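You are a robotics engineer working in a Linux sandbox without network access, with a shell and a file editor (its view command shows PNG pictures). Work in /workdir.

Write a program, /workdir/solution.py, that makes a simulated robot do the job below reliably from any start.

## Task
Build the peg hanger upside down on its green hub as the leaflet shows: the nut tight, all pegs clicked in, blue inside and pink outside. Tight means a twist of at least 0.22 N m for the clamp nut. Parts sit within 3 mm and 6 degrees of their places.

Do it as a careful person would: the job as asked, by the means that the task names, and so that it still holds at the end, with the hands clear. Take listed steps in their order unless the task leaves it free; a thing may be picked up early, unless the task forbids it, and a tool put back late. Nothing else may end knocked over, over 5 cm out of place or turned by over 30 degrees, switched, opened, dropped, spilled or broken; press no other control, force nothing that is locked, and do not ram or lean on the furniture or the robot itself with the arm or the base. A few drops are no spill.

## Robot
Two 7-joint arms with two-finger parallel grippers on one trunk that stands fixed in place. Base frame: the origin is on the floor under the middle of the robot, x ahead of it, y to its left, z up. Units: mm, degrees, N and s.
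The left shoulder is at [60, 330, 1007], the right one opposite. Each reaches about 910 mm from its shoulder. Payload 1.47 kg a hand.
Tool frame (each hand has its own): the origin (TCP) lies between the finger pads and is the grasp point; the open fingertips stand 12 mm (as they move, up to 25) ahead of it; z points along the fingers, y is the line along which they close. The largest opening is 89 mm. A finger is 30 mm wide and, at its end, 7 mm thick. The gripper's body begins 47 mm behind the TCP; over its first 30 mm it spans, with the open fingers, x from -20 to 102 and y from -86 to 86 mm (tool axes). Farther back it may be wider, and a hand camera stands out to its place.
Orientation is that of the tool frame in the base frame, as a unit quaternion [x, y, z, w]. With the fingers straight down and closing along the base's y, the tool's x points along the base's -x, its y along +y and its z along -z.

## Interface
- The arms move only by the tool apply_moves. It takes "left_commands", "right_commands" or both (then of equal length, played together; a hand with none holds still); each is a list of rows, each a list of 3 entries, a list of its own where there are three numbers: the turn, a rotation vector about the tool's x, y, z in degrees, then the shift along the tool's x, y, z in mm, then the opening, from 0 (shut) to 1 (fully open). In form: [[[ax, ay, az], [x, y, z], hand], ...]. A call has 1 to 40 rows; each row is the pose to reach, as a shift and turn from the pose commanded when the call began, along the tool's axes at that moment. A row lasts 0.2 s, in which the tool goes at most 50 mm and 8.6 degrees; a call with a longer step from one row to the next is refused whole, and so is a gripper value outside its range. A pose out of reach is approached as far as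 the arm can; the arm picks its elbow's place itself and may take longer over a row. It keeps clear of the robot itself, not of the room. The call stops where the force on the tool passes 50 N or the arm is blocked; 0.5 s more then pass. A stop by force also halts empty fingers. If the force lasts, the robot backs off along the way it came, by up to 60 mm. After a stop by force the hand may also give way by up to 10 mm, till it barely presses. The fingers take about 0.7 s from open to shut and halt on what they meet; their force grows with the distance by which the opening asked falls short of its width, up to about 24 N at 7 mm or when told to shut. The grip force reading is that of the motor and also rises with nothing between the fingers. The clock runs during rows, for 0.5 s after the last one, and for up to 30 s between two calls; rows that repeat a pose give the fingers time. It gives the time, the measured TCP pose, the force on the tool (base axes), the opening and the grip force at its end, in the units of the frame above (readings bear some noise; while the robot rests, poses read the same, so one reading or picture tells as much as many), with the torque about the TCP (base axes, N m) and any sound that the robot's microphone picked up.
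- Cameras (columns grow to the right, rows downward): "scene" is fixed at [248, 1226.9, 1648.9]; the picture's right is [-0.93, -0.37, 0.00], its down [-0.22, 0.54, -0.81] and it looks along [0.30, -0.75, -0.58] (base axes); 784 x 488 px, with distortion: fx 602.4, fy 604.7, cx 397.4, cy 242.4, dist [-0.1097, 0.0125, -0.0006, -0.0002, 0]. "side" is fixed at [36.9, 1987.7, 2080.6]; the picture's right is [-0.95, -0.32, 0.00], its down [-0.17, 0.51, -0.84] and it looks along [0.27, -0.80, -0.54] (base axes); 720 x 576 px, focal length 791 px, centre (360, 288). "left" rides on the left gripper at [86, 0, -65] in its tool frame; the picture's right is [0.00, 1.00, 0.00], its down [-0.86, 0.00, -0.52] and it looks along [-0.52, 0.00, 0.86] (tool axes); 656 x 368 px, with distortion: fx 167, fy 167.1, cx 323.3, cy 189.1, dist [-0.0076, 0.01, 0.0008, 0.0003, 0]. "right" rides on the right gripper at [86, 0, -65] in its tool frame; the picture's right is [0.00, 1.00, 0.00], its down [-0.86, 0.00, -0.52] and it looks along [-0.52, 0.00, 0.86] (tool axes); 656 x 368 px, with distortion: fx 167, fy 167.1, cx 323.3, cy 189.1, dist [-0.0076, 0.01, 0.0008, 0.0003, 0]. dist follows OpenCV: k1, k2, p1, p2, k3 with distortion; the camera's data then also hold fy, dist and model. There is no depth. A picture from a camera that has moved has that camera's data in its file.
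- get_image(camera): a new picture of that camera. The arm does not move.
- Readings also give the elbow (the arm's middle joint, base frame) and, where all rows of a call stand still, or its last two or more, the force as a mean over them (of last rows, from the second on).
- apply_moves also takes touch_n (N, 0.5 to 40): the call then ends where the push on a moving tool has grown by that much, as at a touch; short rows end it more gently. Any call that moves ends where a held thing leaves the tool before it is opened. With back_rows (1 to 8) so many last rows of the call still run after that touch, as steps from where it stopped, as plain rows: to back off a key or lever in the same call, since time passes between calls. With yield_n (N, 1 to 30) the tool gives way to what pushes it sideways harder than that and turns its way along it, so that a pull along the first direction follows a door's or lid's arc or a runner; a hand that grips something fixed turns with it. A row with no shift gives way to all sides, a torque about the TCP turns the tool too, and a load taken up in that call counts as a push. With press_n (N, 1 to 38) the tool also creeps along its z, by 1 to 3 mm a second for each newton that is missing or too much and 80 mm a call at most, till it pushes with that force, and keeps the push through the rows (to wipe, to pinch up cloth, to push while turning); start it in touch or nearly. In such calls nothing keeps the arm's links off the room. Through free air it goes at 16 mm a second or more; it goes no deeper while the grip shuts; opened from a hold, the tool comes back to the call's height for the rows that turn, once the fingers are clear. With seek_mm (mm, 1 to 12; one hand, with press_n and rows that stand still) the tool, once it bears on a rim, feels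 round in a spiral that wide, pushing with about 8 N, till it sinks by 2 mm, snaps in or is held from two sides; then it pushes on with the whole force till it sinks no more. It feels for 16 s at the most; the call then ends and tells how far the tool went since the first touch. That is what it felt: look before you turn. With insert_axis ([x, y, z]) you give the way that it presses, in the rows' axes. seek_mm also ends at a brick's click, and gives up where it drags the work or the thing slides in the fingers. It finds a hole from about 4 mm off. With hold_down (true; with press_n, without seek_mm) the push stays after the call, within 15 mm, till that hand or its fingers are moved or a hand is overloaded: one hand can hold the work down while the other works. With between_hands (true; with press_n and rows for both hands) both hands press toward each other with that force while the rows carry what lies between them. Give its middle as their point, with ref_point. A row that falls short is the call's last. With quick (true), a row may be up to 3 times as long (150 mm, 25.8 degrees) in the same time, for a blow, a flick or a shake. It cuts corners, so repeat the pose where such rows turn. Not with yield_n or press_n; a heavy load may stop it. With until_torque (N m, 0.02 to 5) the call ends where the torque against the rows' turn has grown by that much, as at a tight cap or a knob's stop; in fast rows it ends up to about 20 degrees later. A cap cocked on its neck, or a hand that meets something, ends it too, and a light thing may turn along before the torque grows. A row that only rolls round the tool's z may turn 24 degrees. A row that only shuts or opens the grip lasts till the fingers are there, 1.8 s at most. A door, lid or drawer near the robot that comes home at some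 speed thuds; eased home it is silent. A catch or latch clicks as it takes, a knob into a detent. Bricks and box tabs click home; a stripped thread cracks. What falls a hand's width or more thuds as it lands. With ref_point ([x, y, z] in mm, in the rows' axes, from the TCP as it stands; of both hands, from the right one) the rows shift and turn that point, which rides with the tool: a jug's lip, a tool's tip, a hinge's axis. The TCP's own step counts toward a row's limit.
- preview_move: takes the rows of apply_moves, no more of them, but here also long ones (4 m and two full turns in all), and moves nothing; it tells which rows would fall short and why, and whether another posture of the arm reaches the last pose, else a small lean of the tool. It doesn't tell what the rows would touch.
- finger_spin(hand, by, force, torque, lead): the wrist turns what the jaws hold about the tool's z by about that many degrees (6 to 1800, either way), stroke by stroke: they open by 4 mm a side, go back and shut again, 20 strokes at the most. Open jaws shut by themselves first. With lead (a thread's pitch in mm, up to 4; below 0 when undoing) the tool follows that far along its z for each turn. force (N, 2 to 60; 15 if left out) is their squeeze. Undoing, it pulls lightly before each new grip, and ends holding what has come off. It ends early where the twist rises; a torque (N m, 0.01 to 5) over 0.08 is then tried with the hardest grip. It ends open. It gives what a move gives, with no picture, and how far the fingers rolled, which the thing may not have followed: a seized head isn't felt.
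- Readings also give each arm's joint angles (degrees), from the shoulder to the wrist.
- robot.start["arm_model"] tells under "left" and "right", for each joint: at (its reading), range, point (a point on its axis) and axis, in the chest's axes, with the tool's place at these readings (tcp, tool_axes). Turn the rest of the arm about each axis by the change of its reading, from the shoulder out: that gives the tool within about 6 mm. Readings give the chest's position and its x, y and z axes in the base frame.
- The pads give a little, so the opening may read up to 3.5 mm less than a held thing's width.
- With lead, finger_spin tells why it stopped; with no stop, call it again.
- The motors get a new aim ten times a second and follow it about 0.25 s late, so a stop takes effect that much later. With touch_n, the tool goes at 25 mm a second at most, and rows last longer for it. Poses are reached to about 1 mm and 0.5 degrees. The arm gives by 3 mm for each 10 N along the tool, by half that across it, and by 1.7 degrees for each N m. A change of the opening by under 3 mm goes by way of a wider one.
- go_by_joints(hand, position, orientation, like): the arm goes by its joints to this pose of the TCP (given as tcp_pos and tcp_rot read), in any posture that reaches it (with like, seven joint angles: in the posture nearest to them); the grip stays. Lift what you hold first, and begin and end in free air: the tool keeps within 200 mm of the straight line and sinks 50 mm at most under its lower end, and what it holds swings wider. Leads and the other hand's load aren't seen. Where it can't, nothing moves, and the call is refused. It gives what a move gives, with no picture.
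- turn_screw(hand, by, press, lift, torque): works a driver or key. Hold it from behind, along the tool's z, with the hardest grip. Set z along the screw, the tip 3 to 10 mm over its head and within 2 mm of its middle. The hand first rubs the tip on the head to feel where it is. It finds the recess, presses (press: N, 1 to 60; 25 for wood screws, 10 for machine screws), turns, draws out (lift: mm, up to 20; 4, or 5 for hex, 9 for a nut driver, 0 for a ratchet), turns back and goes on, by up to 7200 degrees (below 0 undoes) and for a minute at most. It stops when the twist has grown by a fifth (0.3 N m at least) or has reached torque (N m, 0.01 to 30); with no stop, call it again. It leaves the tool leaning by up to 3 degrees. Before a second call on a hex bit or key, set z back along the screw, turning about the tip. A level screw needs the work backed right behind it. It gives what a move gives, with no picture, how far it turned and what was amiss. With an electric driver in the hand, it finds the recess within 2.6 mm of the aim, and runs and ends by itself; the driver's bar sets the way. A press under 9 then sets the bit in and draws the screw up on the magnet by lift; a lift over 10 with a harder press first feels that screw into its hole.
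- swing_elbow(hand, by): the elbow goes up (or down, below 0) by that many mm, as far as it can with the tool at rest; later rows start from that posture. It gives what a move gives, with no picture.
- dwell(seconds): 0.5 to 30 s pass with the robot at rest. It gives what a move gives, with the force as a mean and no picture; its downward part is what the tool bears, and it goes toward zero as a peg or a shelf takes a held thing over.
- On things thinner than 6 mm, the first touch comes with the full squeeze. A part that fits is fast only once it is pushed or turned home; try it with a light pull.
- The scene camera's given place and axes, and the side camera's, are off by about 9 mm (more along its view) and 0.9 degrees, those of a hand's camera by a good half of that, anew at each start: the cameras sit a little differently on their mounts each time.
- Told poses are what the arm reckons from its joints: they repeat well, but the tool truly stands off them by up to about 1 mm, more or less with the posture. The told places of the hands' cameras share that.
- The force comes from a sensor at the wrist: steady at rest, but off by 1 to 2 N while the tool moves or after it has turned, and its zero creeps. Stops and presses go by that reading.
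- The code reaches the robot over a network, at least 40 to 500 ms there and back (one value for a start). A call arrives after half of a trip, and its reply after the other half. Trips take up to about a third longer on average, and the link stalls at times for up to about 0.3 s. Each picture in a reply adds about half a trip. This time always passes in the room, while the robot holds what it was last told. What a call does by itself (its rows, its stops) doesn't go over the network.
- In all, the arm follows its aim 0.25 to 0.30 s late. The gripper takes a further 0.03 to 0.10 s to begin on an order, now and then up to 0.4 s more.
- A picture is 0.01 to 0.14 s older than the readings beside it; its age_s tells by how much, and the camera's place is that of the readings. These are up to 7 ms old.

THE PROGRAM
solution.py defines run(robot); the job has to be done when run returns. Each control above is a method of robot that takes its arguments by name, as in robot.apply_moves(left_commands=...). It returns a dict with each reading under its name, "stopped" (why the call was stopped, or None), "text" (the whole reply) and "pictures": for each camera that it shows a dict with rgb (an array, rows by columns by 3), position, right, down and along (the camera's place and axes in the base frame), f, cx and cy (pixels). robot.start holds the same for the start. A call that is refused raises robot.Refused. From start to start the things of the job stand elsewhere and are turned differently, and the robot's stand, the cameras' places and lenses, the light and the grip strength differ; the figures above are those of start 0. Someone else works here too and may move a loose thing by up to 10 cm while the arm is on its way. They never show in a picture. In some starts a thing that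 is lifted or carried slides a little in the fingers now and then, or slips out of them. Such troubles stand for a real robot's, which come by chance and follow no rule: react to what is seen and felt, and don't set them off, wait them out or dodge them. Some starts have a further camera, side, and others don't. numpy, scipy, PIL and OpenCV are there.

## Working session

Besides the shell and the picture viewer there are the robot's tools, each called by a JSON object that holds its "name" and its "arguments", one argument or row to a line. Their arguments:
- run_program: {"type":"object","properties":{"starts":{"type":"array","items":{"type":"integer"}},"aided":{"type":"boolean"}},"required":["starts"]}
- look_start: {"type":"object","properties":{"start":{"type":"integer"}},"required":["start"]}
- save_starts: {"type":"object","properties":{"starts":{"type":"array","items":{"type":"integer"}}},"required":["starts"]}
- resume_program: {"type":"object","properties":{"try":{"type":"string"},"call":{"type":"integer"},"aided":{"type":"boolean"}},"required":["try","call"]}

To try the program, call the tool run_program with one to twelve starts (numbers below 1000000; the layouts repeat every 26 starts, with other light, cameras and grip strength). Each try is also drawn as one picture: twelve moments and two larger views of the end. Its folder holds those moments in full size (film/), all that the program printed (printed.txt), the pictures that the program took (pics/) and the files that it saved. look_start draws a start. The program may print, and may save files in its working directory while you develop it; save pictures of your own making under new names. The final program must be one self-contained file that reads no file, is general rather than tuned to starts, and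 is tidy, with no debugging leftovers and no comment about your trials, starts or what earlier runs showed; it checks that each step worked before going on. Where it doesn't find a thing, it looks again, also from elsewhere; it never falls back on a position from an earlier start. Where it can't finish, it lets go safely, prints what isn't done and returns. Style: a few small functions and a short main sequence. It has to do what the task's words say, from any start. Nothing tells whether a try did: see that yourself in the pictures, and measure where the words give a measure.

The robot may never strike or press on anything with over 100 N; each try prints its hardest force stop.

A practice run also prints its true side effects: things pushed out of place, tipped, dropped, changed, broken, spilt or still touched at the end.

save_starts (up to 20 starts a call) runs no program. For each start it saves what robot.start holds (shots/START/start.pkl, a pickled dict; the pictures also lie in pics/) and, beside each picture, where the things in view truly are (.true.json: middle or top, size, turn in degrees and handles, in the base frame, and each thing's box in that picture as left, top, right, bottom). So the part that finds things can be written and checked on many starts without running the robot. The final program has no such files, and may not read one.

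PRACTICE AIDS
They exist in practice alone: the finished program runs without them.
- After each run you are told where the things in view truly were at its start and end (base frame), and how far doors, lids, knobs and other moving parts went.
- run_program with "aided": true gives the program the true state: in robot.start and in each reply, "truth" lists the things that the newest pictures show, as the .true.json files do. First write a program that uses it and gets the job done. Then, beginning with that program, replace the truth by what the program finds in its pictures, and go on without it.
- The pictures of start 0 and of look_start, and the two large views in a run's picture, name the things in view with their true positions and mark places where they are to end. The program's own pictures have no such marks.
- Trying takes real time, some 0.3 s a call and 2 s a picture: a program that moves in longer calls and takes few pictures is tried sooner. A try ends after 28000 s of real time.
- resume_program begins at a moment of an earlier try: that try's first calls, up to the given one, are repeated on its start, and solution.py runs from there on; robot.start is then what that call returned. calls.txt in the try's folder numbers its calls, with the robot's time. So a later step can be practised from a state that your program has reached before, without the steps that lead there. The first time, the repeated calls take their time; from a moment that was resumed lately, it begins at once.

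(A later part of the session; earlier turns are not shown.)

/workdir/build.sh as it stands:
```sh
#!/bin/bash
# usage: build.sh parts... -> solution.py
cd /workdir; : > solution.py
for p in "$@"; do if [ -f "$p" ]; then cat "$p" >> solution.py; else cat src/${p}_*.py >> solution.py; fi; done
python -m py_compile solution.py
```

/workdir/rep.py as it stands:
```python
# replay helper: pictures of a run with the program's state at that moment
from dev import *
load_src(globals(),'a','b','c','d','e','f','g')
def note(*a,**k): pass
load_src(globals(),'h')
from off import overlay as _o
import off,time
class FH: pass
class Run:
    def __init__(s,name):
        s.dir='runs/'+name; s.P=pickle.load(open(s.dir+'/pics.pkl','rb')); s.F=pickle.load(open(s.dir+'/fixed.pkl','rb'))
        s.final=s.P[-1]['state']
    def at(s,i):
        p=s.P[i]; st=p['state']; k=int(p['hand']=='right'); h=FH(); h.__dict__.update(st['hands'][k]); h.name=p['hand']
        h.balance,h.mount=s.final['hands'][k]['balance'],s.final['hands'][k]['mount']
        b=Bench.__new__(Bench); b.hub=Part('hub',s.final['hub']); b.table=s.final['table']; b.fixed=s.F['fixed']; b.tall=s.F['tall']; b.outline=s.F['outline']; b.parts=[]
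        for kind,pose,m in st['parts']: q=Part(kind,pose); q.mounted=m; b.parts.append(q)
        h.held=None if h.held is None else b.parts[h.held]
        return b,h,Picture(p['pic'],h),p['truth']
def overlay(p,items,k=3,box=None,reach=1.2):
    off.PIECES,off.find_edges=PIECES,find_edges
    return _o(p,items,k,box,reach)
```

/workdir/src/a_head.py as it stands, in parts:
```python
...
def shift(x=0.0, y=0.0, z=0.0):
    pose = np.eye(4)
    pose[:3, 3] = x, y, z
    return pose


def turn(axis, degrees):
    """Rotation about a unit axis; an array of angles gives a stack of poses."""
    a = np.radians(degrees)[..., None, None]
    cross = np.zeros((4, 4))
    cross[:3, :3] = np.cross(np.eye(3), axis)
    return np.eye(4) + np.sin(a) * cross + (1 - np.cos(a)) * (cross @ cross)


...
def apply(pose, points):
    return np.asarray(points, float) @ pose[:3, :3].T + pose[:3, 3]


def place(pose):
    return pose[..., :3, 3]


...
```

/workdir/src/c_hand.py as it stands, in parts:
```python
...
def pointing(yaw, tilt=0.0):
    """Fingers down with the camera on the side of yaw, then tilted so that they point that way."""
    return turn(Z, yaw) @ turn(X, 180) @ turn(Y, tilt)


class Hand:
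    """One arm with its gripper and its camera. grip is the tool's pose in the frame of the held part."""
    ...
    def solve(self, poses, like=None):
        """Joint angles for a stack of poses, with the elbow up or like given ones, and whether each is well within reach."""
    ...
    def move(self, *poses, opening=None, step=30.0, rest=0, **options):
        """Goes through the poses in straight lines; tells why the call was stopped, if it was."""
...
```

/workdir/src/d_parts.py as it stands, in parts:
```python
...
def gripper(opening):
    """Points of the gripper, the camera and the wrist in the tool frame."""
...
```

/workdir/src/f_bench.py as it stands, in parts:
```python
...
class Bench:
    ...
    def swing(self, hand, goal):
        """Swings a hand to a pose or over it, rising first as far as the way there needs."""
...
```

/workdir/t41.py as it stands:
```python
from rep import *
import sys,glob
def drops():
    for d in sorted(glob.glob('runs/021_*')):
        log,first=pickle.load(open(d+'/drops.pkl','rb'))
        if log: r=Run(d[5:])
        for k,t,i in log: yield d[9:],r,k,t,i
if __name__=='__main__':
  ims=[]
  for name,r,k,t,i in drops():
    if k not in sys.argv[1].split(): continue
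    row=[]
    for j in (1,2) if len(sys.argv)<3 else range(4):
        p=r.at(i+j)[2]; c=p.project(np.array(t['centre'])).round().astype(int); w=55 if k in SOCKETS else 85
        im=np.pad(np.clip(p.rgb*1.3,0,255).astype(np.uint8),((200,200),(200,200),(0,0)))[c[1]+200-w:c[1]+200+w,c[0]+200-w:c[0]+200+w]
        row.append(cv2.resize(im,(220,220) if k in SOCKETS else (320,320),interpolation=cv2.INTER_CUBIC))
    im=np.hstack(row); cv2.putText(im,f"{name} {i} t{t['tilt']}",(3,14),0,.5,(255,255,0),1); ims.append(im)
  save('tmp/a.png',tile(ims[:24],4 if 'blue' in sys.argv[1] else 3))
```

View /workdir/tmp/a.png

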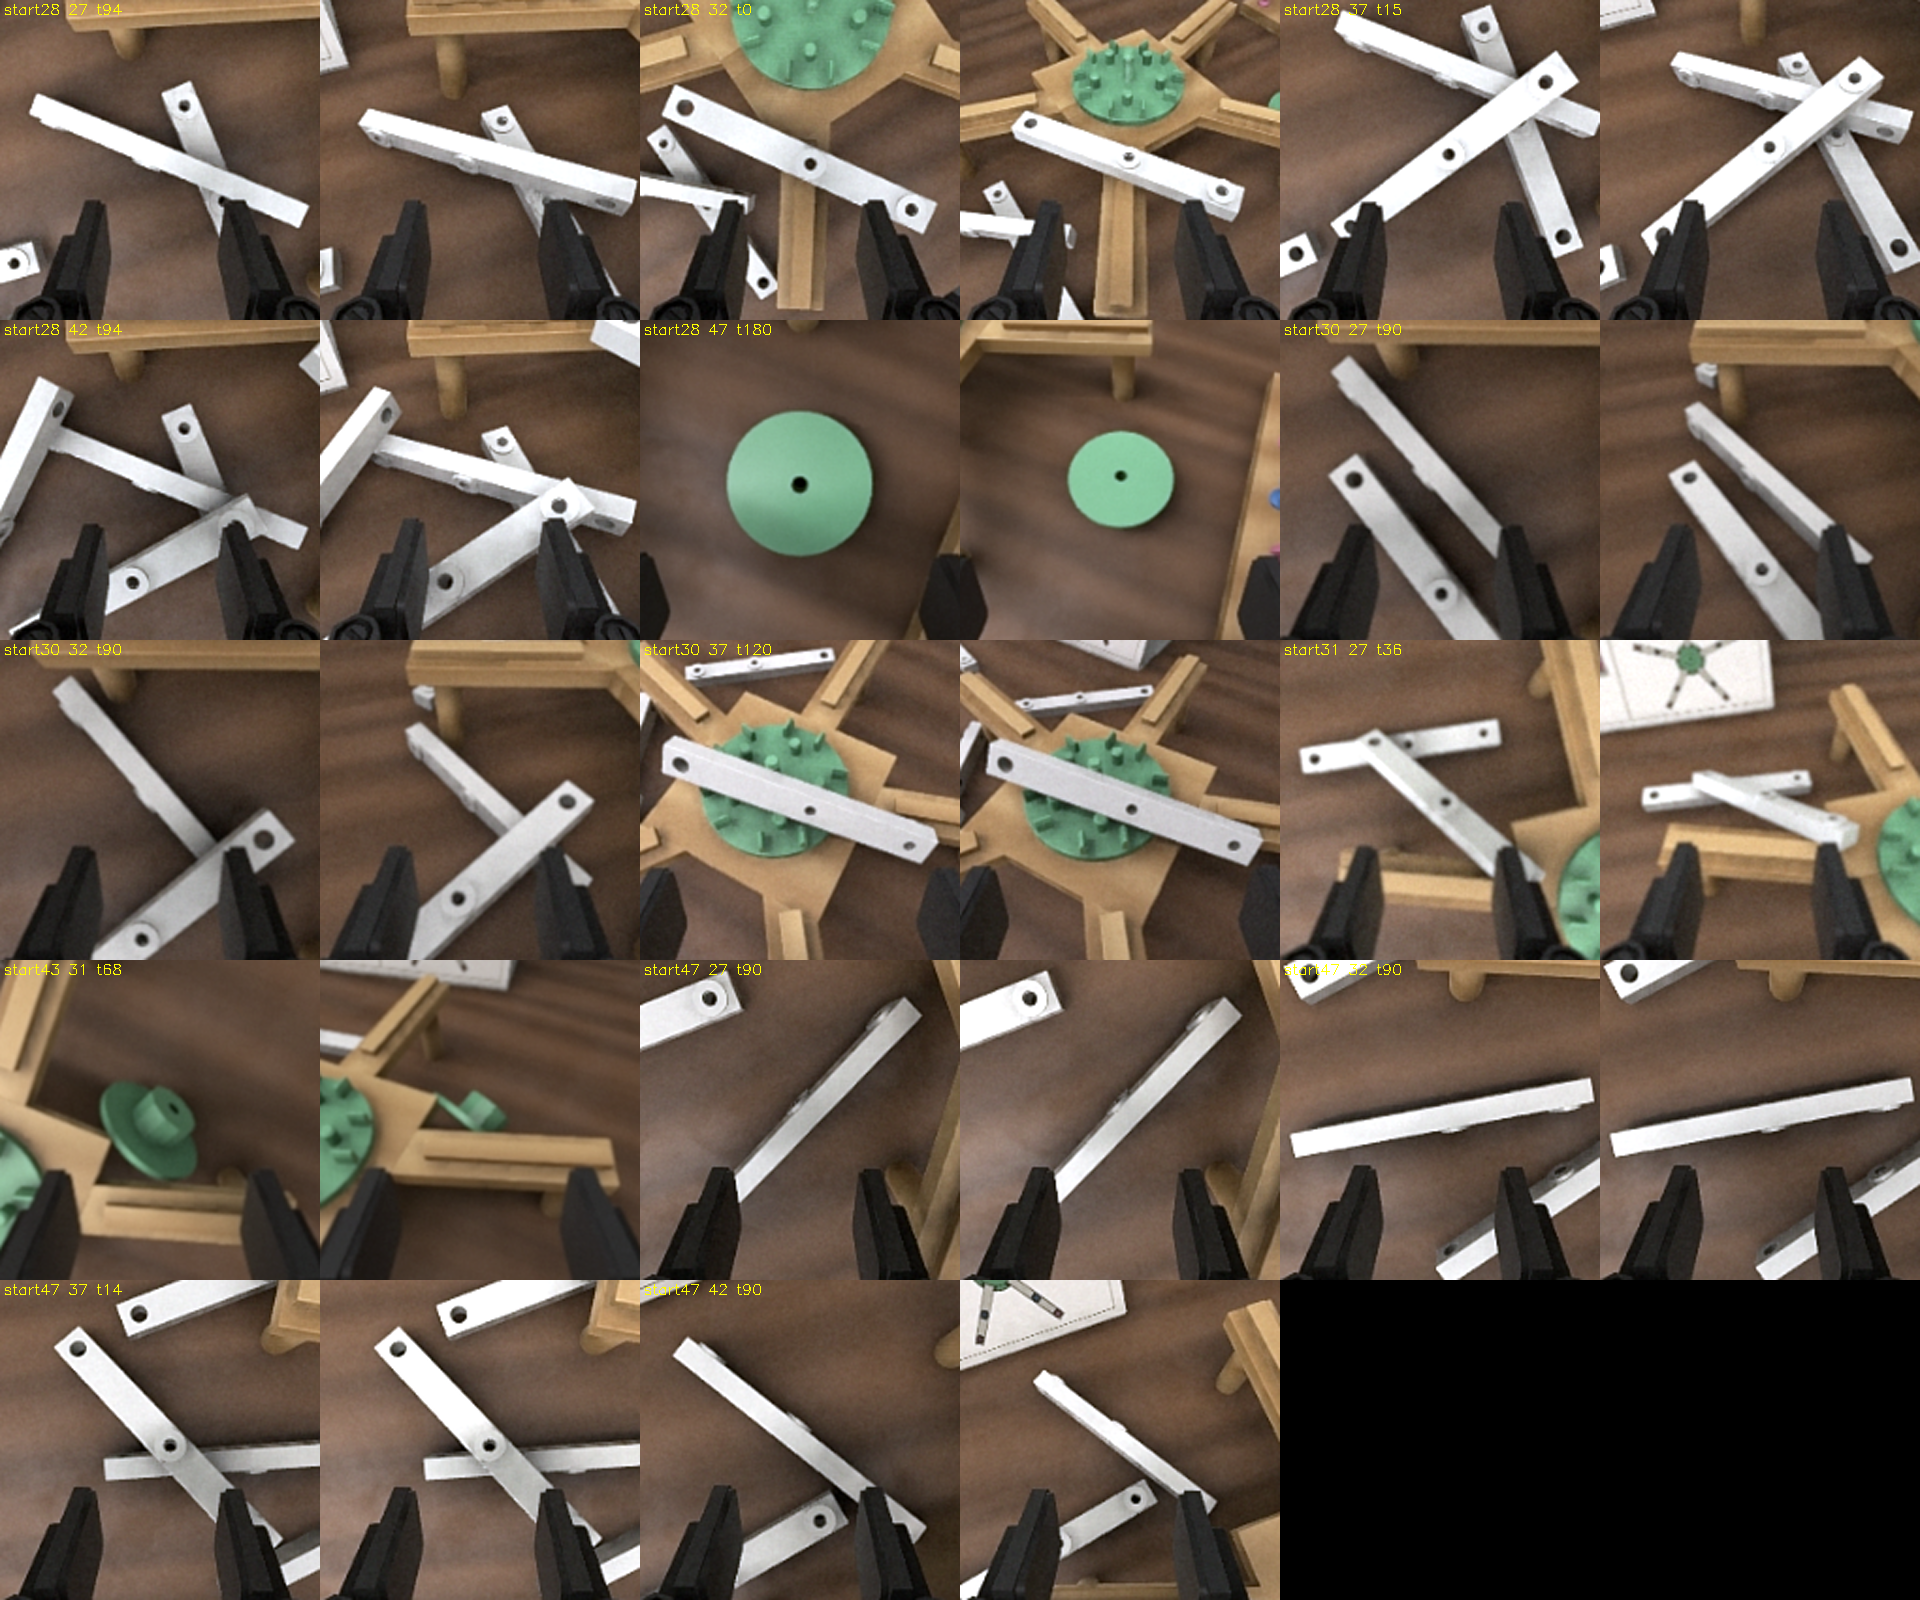

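```bash
cd /workdir && export OMP_NUM_THREADS=1 && python t41.py "blue pink"; grep -B3 -A3 'not seen' runs/021_start28/trace.txt | cut -c1-160 | head -20
```

```text
335 540.2 go_by r   [539.9, -310.2, 978.2] F [0.6, -0.1, -0.4] w 36.3 ['JOINTS [5.0, 0.0, -5.0, -0.0, 0.0, 0.0, -0.0]'] 
336 541.9 go_by r   [450.6, -445.2, 1028.4] F [0.3, 0.0, 0.0] w 36.3  
337 543.6 go_by r   [329.5, -520.1, 1056.5] F [0.5, 0.0, -0.1] w 36.3  
   # DROP blue swing 35 not seen
338 546.7 go_by r   [575.5, -344.0, 861.5] F [0.4, 0.0, 0.3] w 36.3  
339 547.8 apply r 2r  [575.1, -345.2, 840.8] F [0.6, 0.1, -0.2] w 26.3  
340 pic right 57 
--
346 559.6 apply r 2r  [623.2, -265.5, 890.2] F [-0.3, 0.0, -0.3] w 36.3  
347 561.3 apply r 5r  [622.9, -264.9, 890.3] F [-0.3, 0.2, -0.3] w 36.3  
348 564.0 go_by r   [331.1, -519.7, 1057.1] F [-0.2, 0.2, -0.2] w 36.3  
   # DROP blue swing 5 not seen
349 566.8 go_by r   [499.4, -473.0, 995.6] F [-0.3, 0.2, -0.3] w 36.3  
350 569.0 go_by r   [622.9, -344.6, 861.8] F [0.3, -0.4, 0.5] w 36.3  
351 570.2 apply r 2r  [622.6, -345.0, 841.9] F [-0.2, -0.3, 0.3] w 26.3  
--
360 587.1 apply r 5r  [708.1, -70.6, 899.2] F [-4.6, -0.6, -5.1] w 36.3  
361 588.8 go_by r   [593.2, -391.4, 1040.6] F [-1.5, -0.1, -1.9] w 36.3  
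362 591.3 go_by r   [330.5, -519.1, 1056.8] F [0.3, 0.4, -0.6] w 36.3  
   # DROP pink swing 32 not seen
```

View /workdir/tmp/a.png

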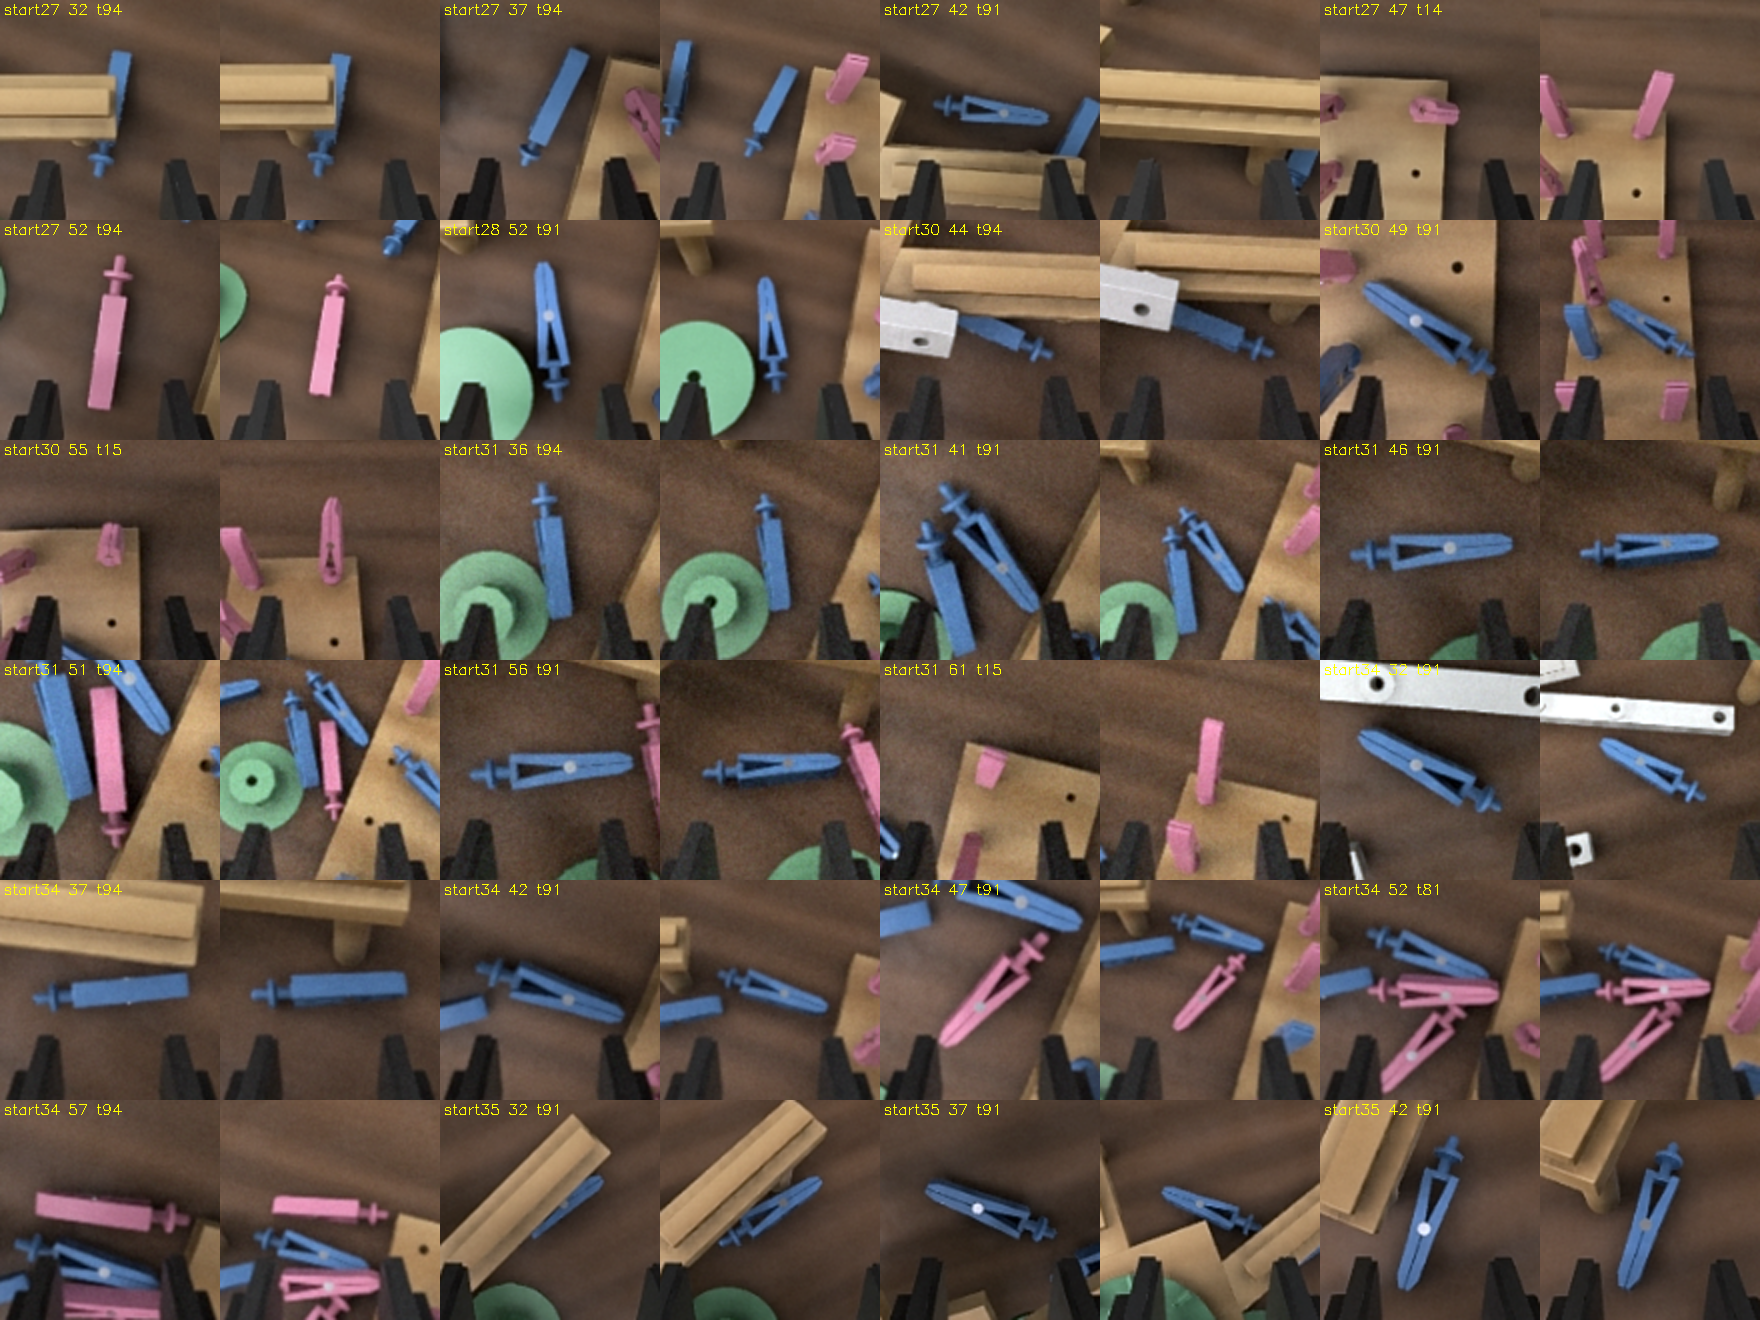

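View /workdir/runs/021_start28/film.png

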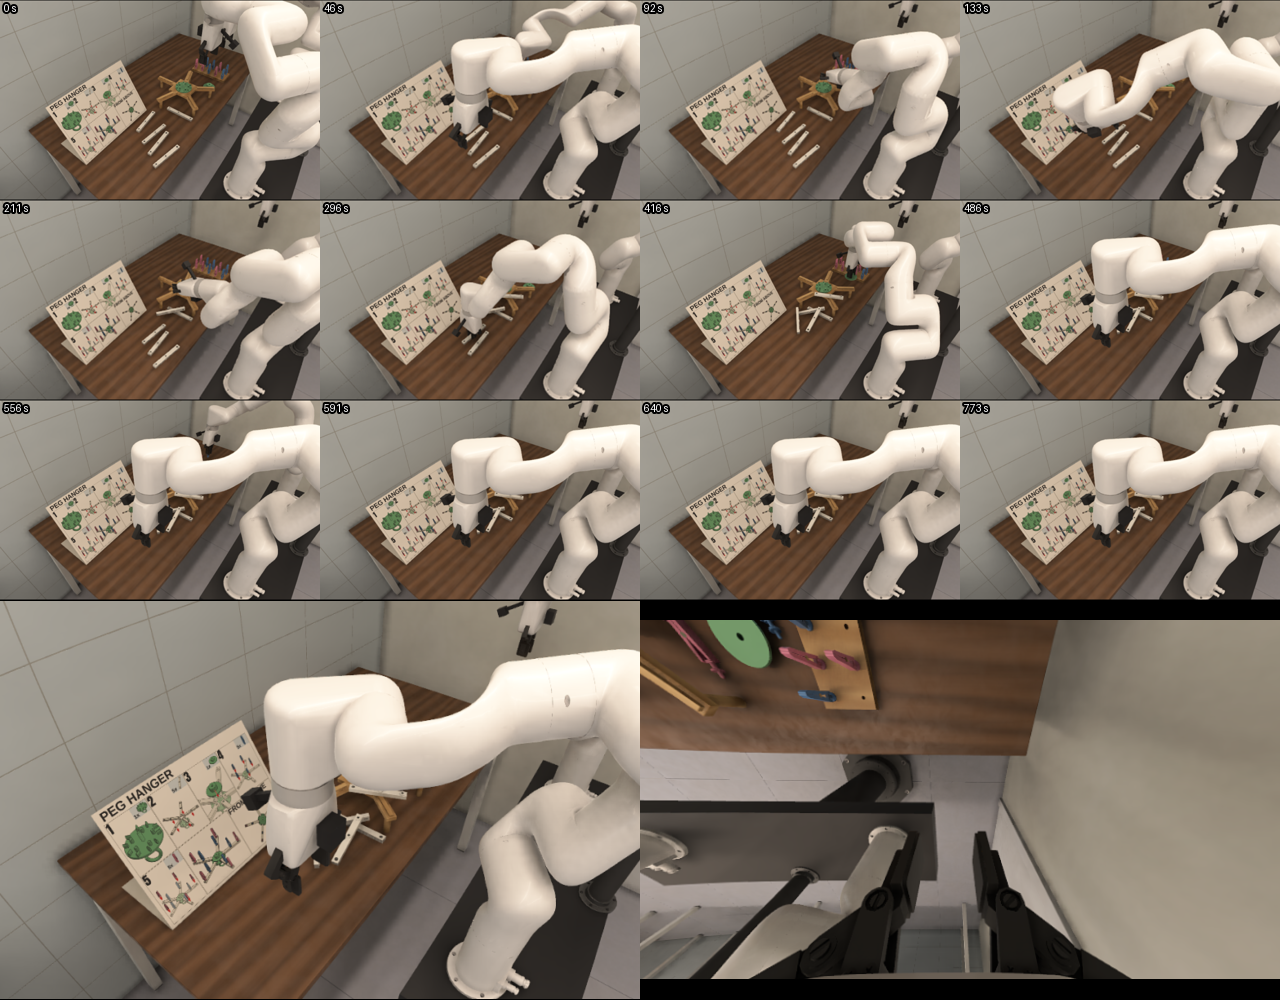

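```bash
cd /workdir && cat > tmp/near.py <<'E'

np.set_printoptions(suppress=True, precision=0, linewidth=200)
def run(robot):
    L, R = Hand(robot, "left"), Hand(robot, "right")
    def go(h, pose):
        j, ok = h.solve(pose)
        why = h.swing(j[0])
        if why or not ok[0]: print("swing", h.name, ok, j, why)
    def gap():
        return KDTree(apply(L.pose, gripper(round(L.width)))).query(apply(R.pose, gripper(round(R.width))))[0].min()
    c = shift(480, 0, 1050)
    for name, a, b in (("facing", pointing(-80, 80), pointing(80, 80) @ turn(Z, 90)), ("right angle", pointing(-60, 90), pointing(30, 0)), ("parallel", pointing(-50, 90), pointing(0, 0) @ turn(Z, 50))):
        for h in (L, R): go(h, h.home)
        A, B = c @ a @ shift(z=-24), c @ b @ shift(z=-24)
        go(L, A); L.move(opening=17); go(R, B @ shift(z=-150)); R.move(opening=26)
        out = []
        for d in (100, 60, 40, 30, 20, 10, 0):
            goal = B @ shift(z=-d)
            if KDTree(apply(L.pose, gripper(17))).query(apply(goal, gripper(26)))[0].min() < 3: break
            why = R.move(goal, step=8, touch_n=3)
            out.append(f"{d}: err {np.linalg.norm(place(goal) - place(R.pose)):.0f} gap {gap():.0f} {why or ''} {R.text[-150:] if np.linalg.norm(place(goal) - place(R.pose)) > 3 else ''}")
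        print(name, out)
        R.move(B @ shift(z=-150))
        go(R, R.home)
E
./build.sh a b c d tmp/near.py
```

```text
(no output)
```

{"name": "run_program", "arguments": {
  "starts": [1],
  "aided": true
}}

```text
start 1: the program ran to its end; ended at 106 s after 61 calls; force stops 0; side effects: none; picture: runs/022_start1/film.png
truly, at the start (base frame, mm): hanger arm middle [475.0, 412.0, 727.0], turned 70.0 degrees; hanger arm middle [578.0, 201.0, 727.0], turned -100.0 degrees; hanger arm middle [622.0, 415.0, 727.0], turned 157.0 degrees; hanger arm middle [780.0, 361.0, 727.0], turned 108.0 degrees; hanger arm middle [753.0, 191.0, 727.0], turned -99.0 degrees; swivel peg middle [532.0, -235.0, 767.0], turned 0.0 degrees; swivel peg middle [580.0, -235.0, 767.0], turned 0.0 degrees; swivel peg middle [628.0, -295.0, 767.0], turned 0.0 degrees; swivel peg middle [676.0, -235.0, 767.0], turned 0.0 degrees; swivel peg middle [532.0, -295.0, 767.0], turned 0.0 degrees; swivel peg middle [724.0, -295.0, 767.0], turned 0.0 degrees; swivel peg middle [628.0, -235.0, 767.0], turned 0.0 degrees; swivel peg middle [724.0, -235.0, 767.0], turned 0.0 degrees; swivel peg middle [676.0, -295.0, 767.0], turned 0.0 degrees; swivel peg middle [580.0, -295.0, 767.0], turned 0.0 degrees; clamp nut middle [572.0, -91.0, 731.0], turned 21.0 degrees
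truly, at the end (base frame, mm): hanger arm middle [475.0, 412.0, 727.0], turned 70.0 degrees; hanger arm middle [578.0, 201.0, 727.0], turned -100.0 degrees; hanger arm middle [622.0, 415.0, 727.0], turned 157.0 degrees; hanger arm middle [780.0, 361.0, 727.0], turned 108.0 degrees; hanger arm middle [753.0, 191.0, 727.0], turned -99.0 degrees; swivel peg middle [532.0, -235.0, 767.0], turned 0.0 degrees; swivel peg middle [580.0, -235.0, 767.0], turned 0.0 degrees; swivel peg middle [628.0, -295.0, 767.0], turned 0.0 degrees; swivel peg middle [676.0, -235.0, 767.0], turned 0.0 degrees; swivel peg middle [532.0, -295.0, 767.0], turned 0.0 degrees; swivel peg middle [724.0, -295.0, 767.0], turned 0.0 degrees; swivel peg middle [628.0, -235.0, 767.0], turned 0.0 degrees; swivel peg middle [724.0, -235.0, 767.0], turned 0.0 degrees; swivel peg middle [676.0, -295.0, 767.0], turned 0.0 degrees; swivel peg middle [580.0, -295.0, 767.0], turned 0.0 degrees; clamp nut middle [572.0, -91.0, 731.0], turned 21.0 degrees
facing ['100: err 1 gap 90  ', '60: err 1 gap 49  ', '40: err 1 gap 30  ', '30: err 1 gap 20  ', '20: err 1 gap 9  ']
swing right [False] [[ 38.  34.   0.  33.  -0. 122.   8.]] None
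right angle ['100: err 1 gap 56  ', '60: err 1 gap 26  ', '40: err 1 gap 21  ', '30: err 1 gap 15  ', '20: err 1 gap 5  ']
swing right [False] [[ 38.  34.   0.  33.  -0. 122.  88.]] None
parallel ['100: err 0 gap 72  ', '60: err 0 gap 45  ', '40: err 0 gap 25  ', '30: err 1 gap 15  ', '20: err 1 gap 5  ']
```

```bash
cd /workdir; ls; cat build.sh; wc -l src/*.py
```

```text
__pycache__
build.sh
dev.py
geo.py
kin.py
lib0.py
mont.py
off.py
pics
rep.py
runs
shots
solution.py
src
start0
t1.py
t10.py
t11.py
t12.py
t13.py
t14.py
t15.py
t16.py
t17.py
t18.py
t19.py
t2.py
t20.py
t21.py
t22.py
t23.py
t24.py
t25.py
t26.py
t27.py
t28.py
t29.py
t3.py
t30.py
t31.py
t32.py
t33.py
t34.py
t35.py
t36.py
t37.py
t38.py
t39.py
t4.py
t40.py
t41.py
t5.py
t6.py
t7.py
t8.py
t9.py
tmp
#!/bin/bash
# usage: build.sh parts... -> solution.py
cd /workdir; : > solution.py
for p in "$@"; do if [ -f "$p" ]; then cat "$p" >> solution.py; else cat src/${p}_*.py >> solution.py; fi; done
python -m py_compile solution.py
   82 src/a_head.py
  134 src/b_picture.py
  132 src/c_hand.py
   89 src/d_parts.py
  139 src/e_see.py
  124 src/f_bench.py
  144 src/g_plan.py
  244 src/h_steps.py
 1088 total
```

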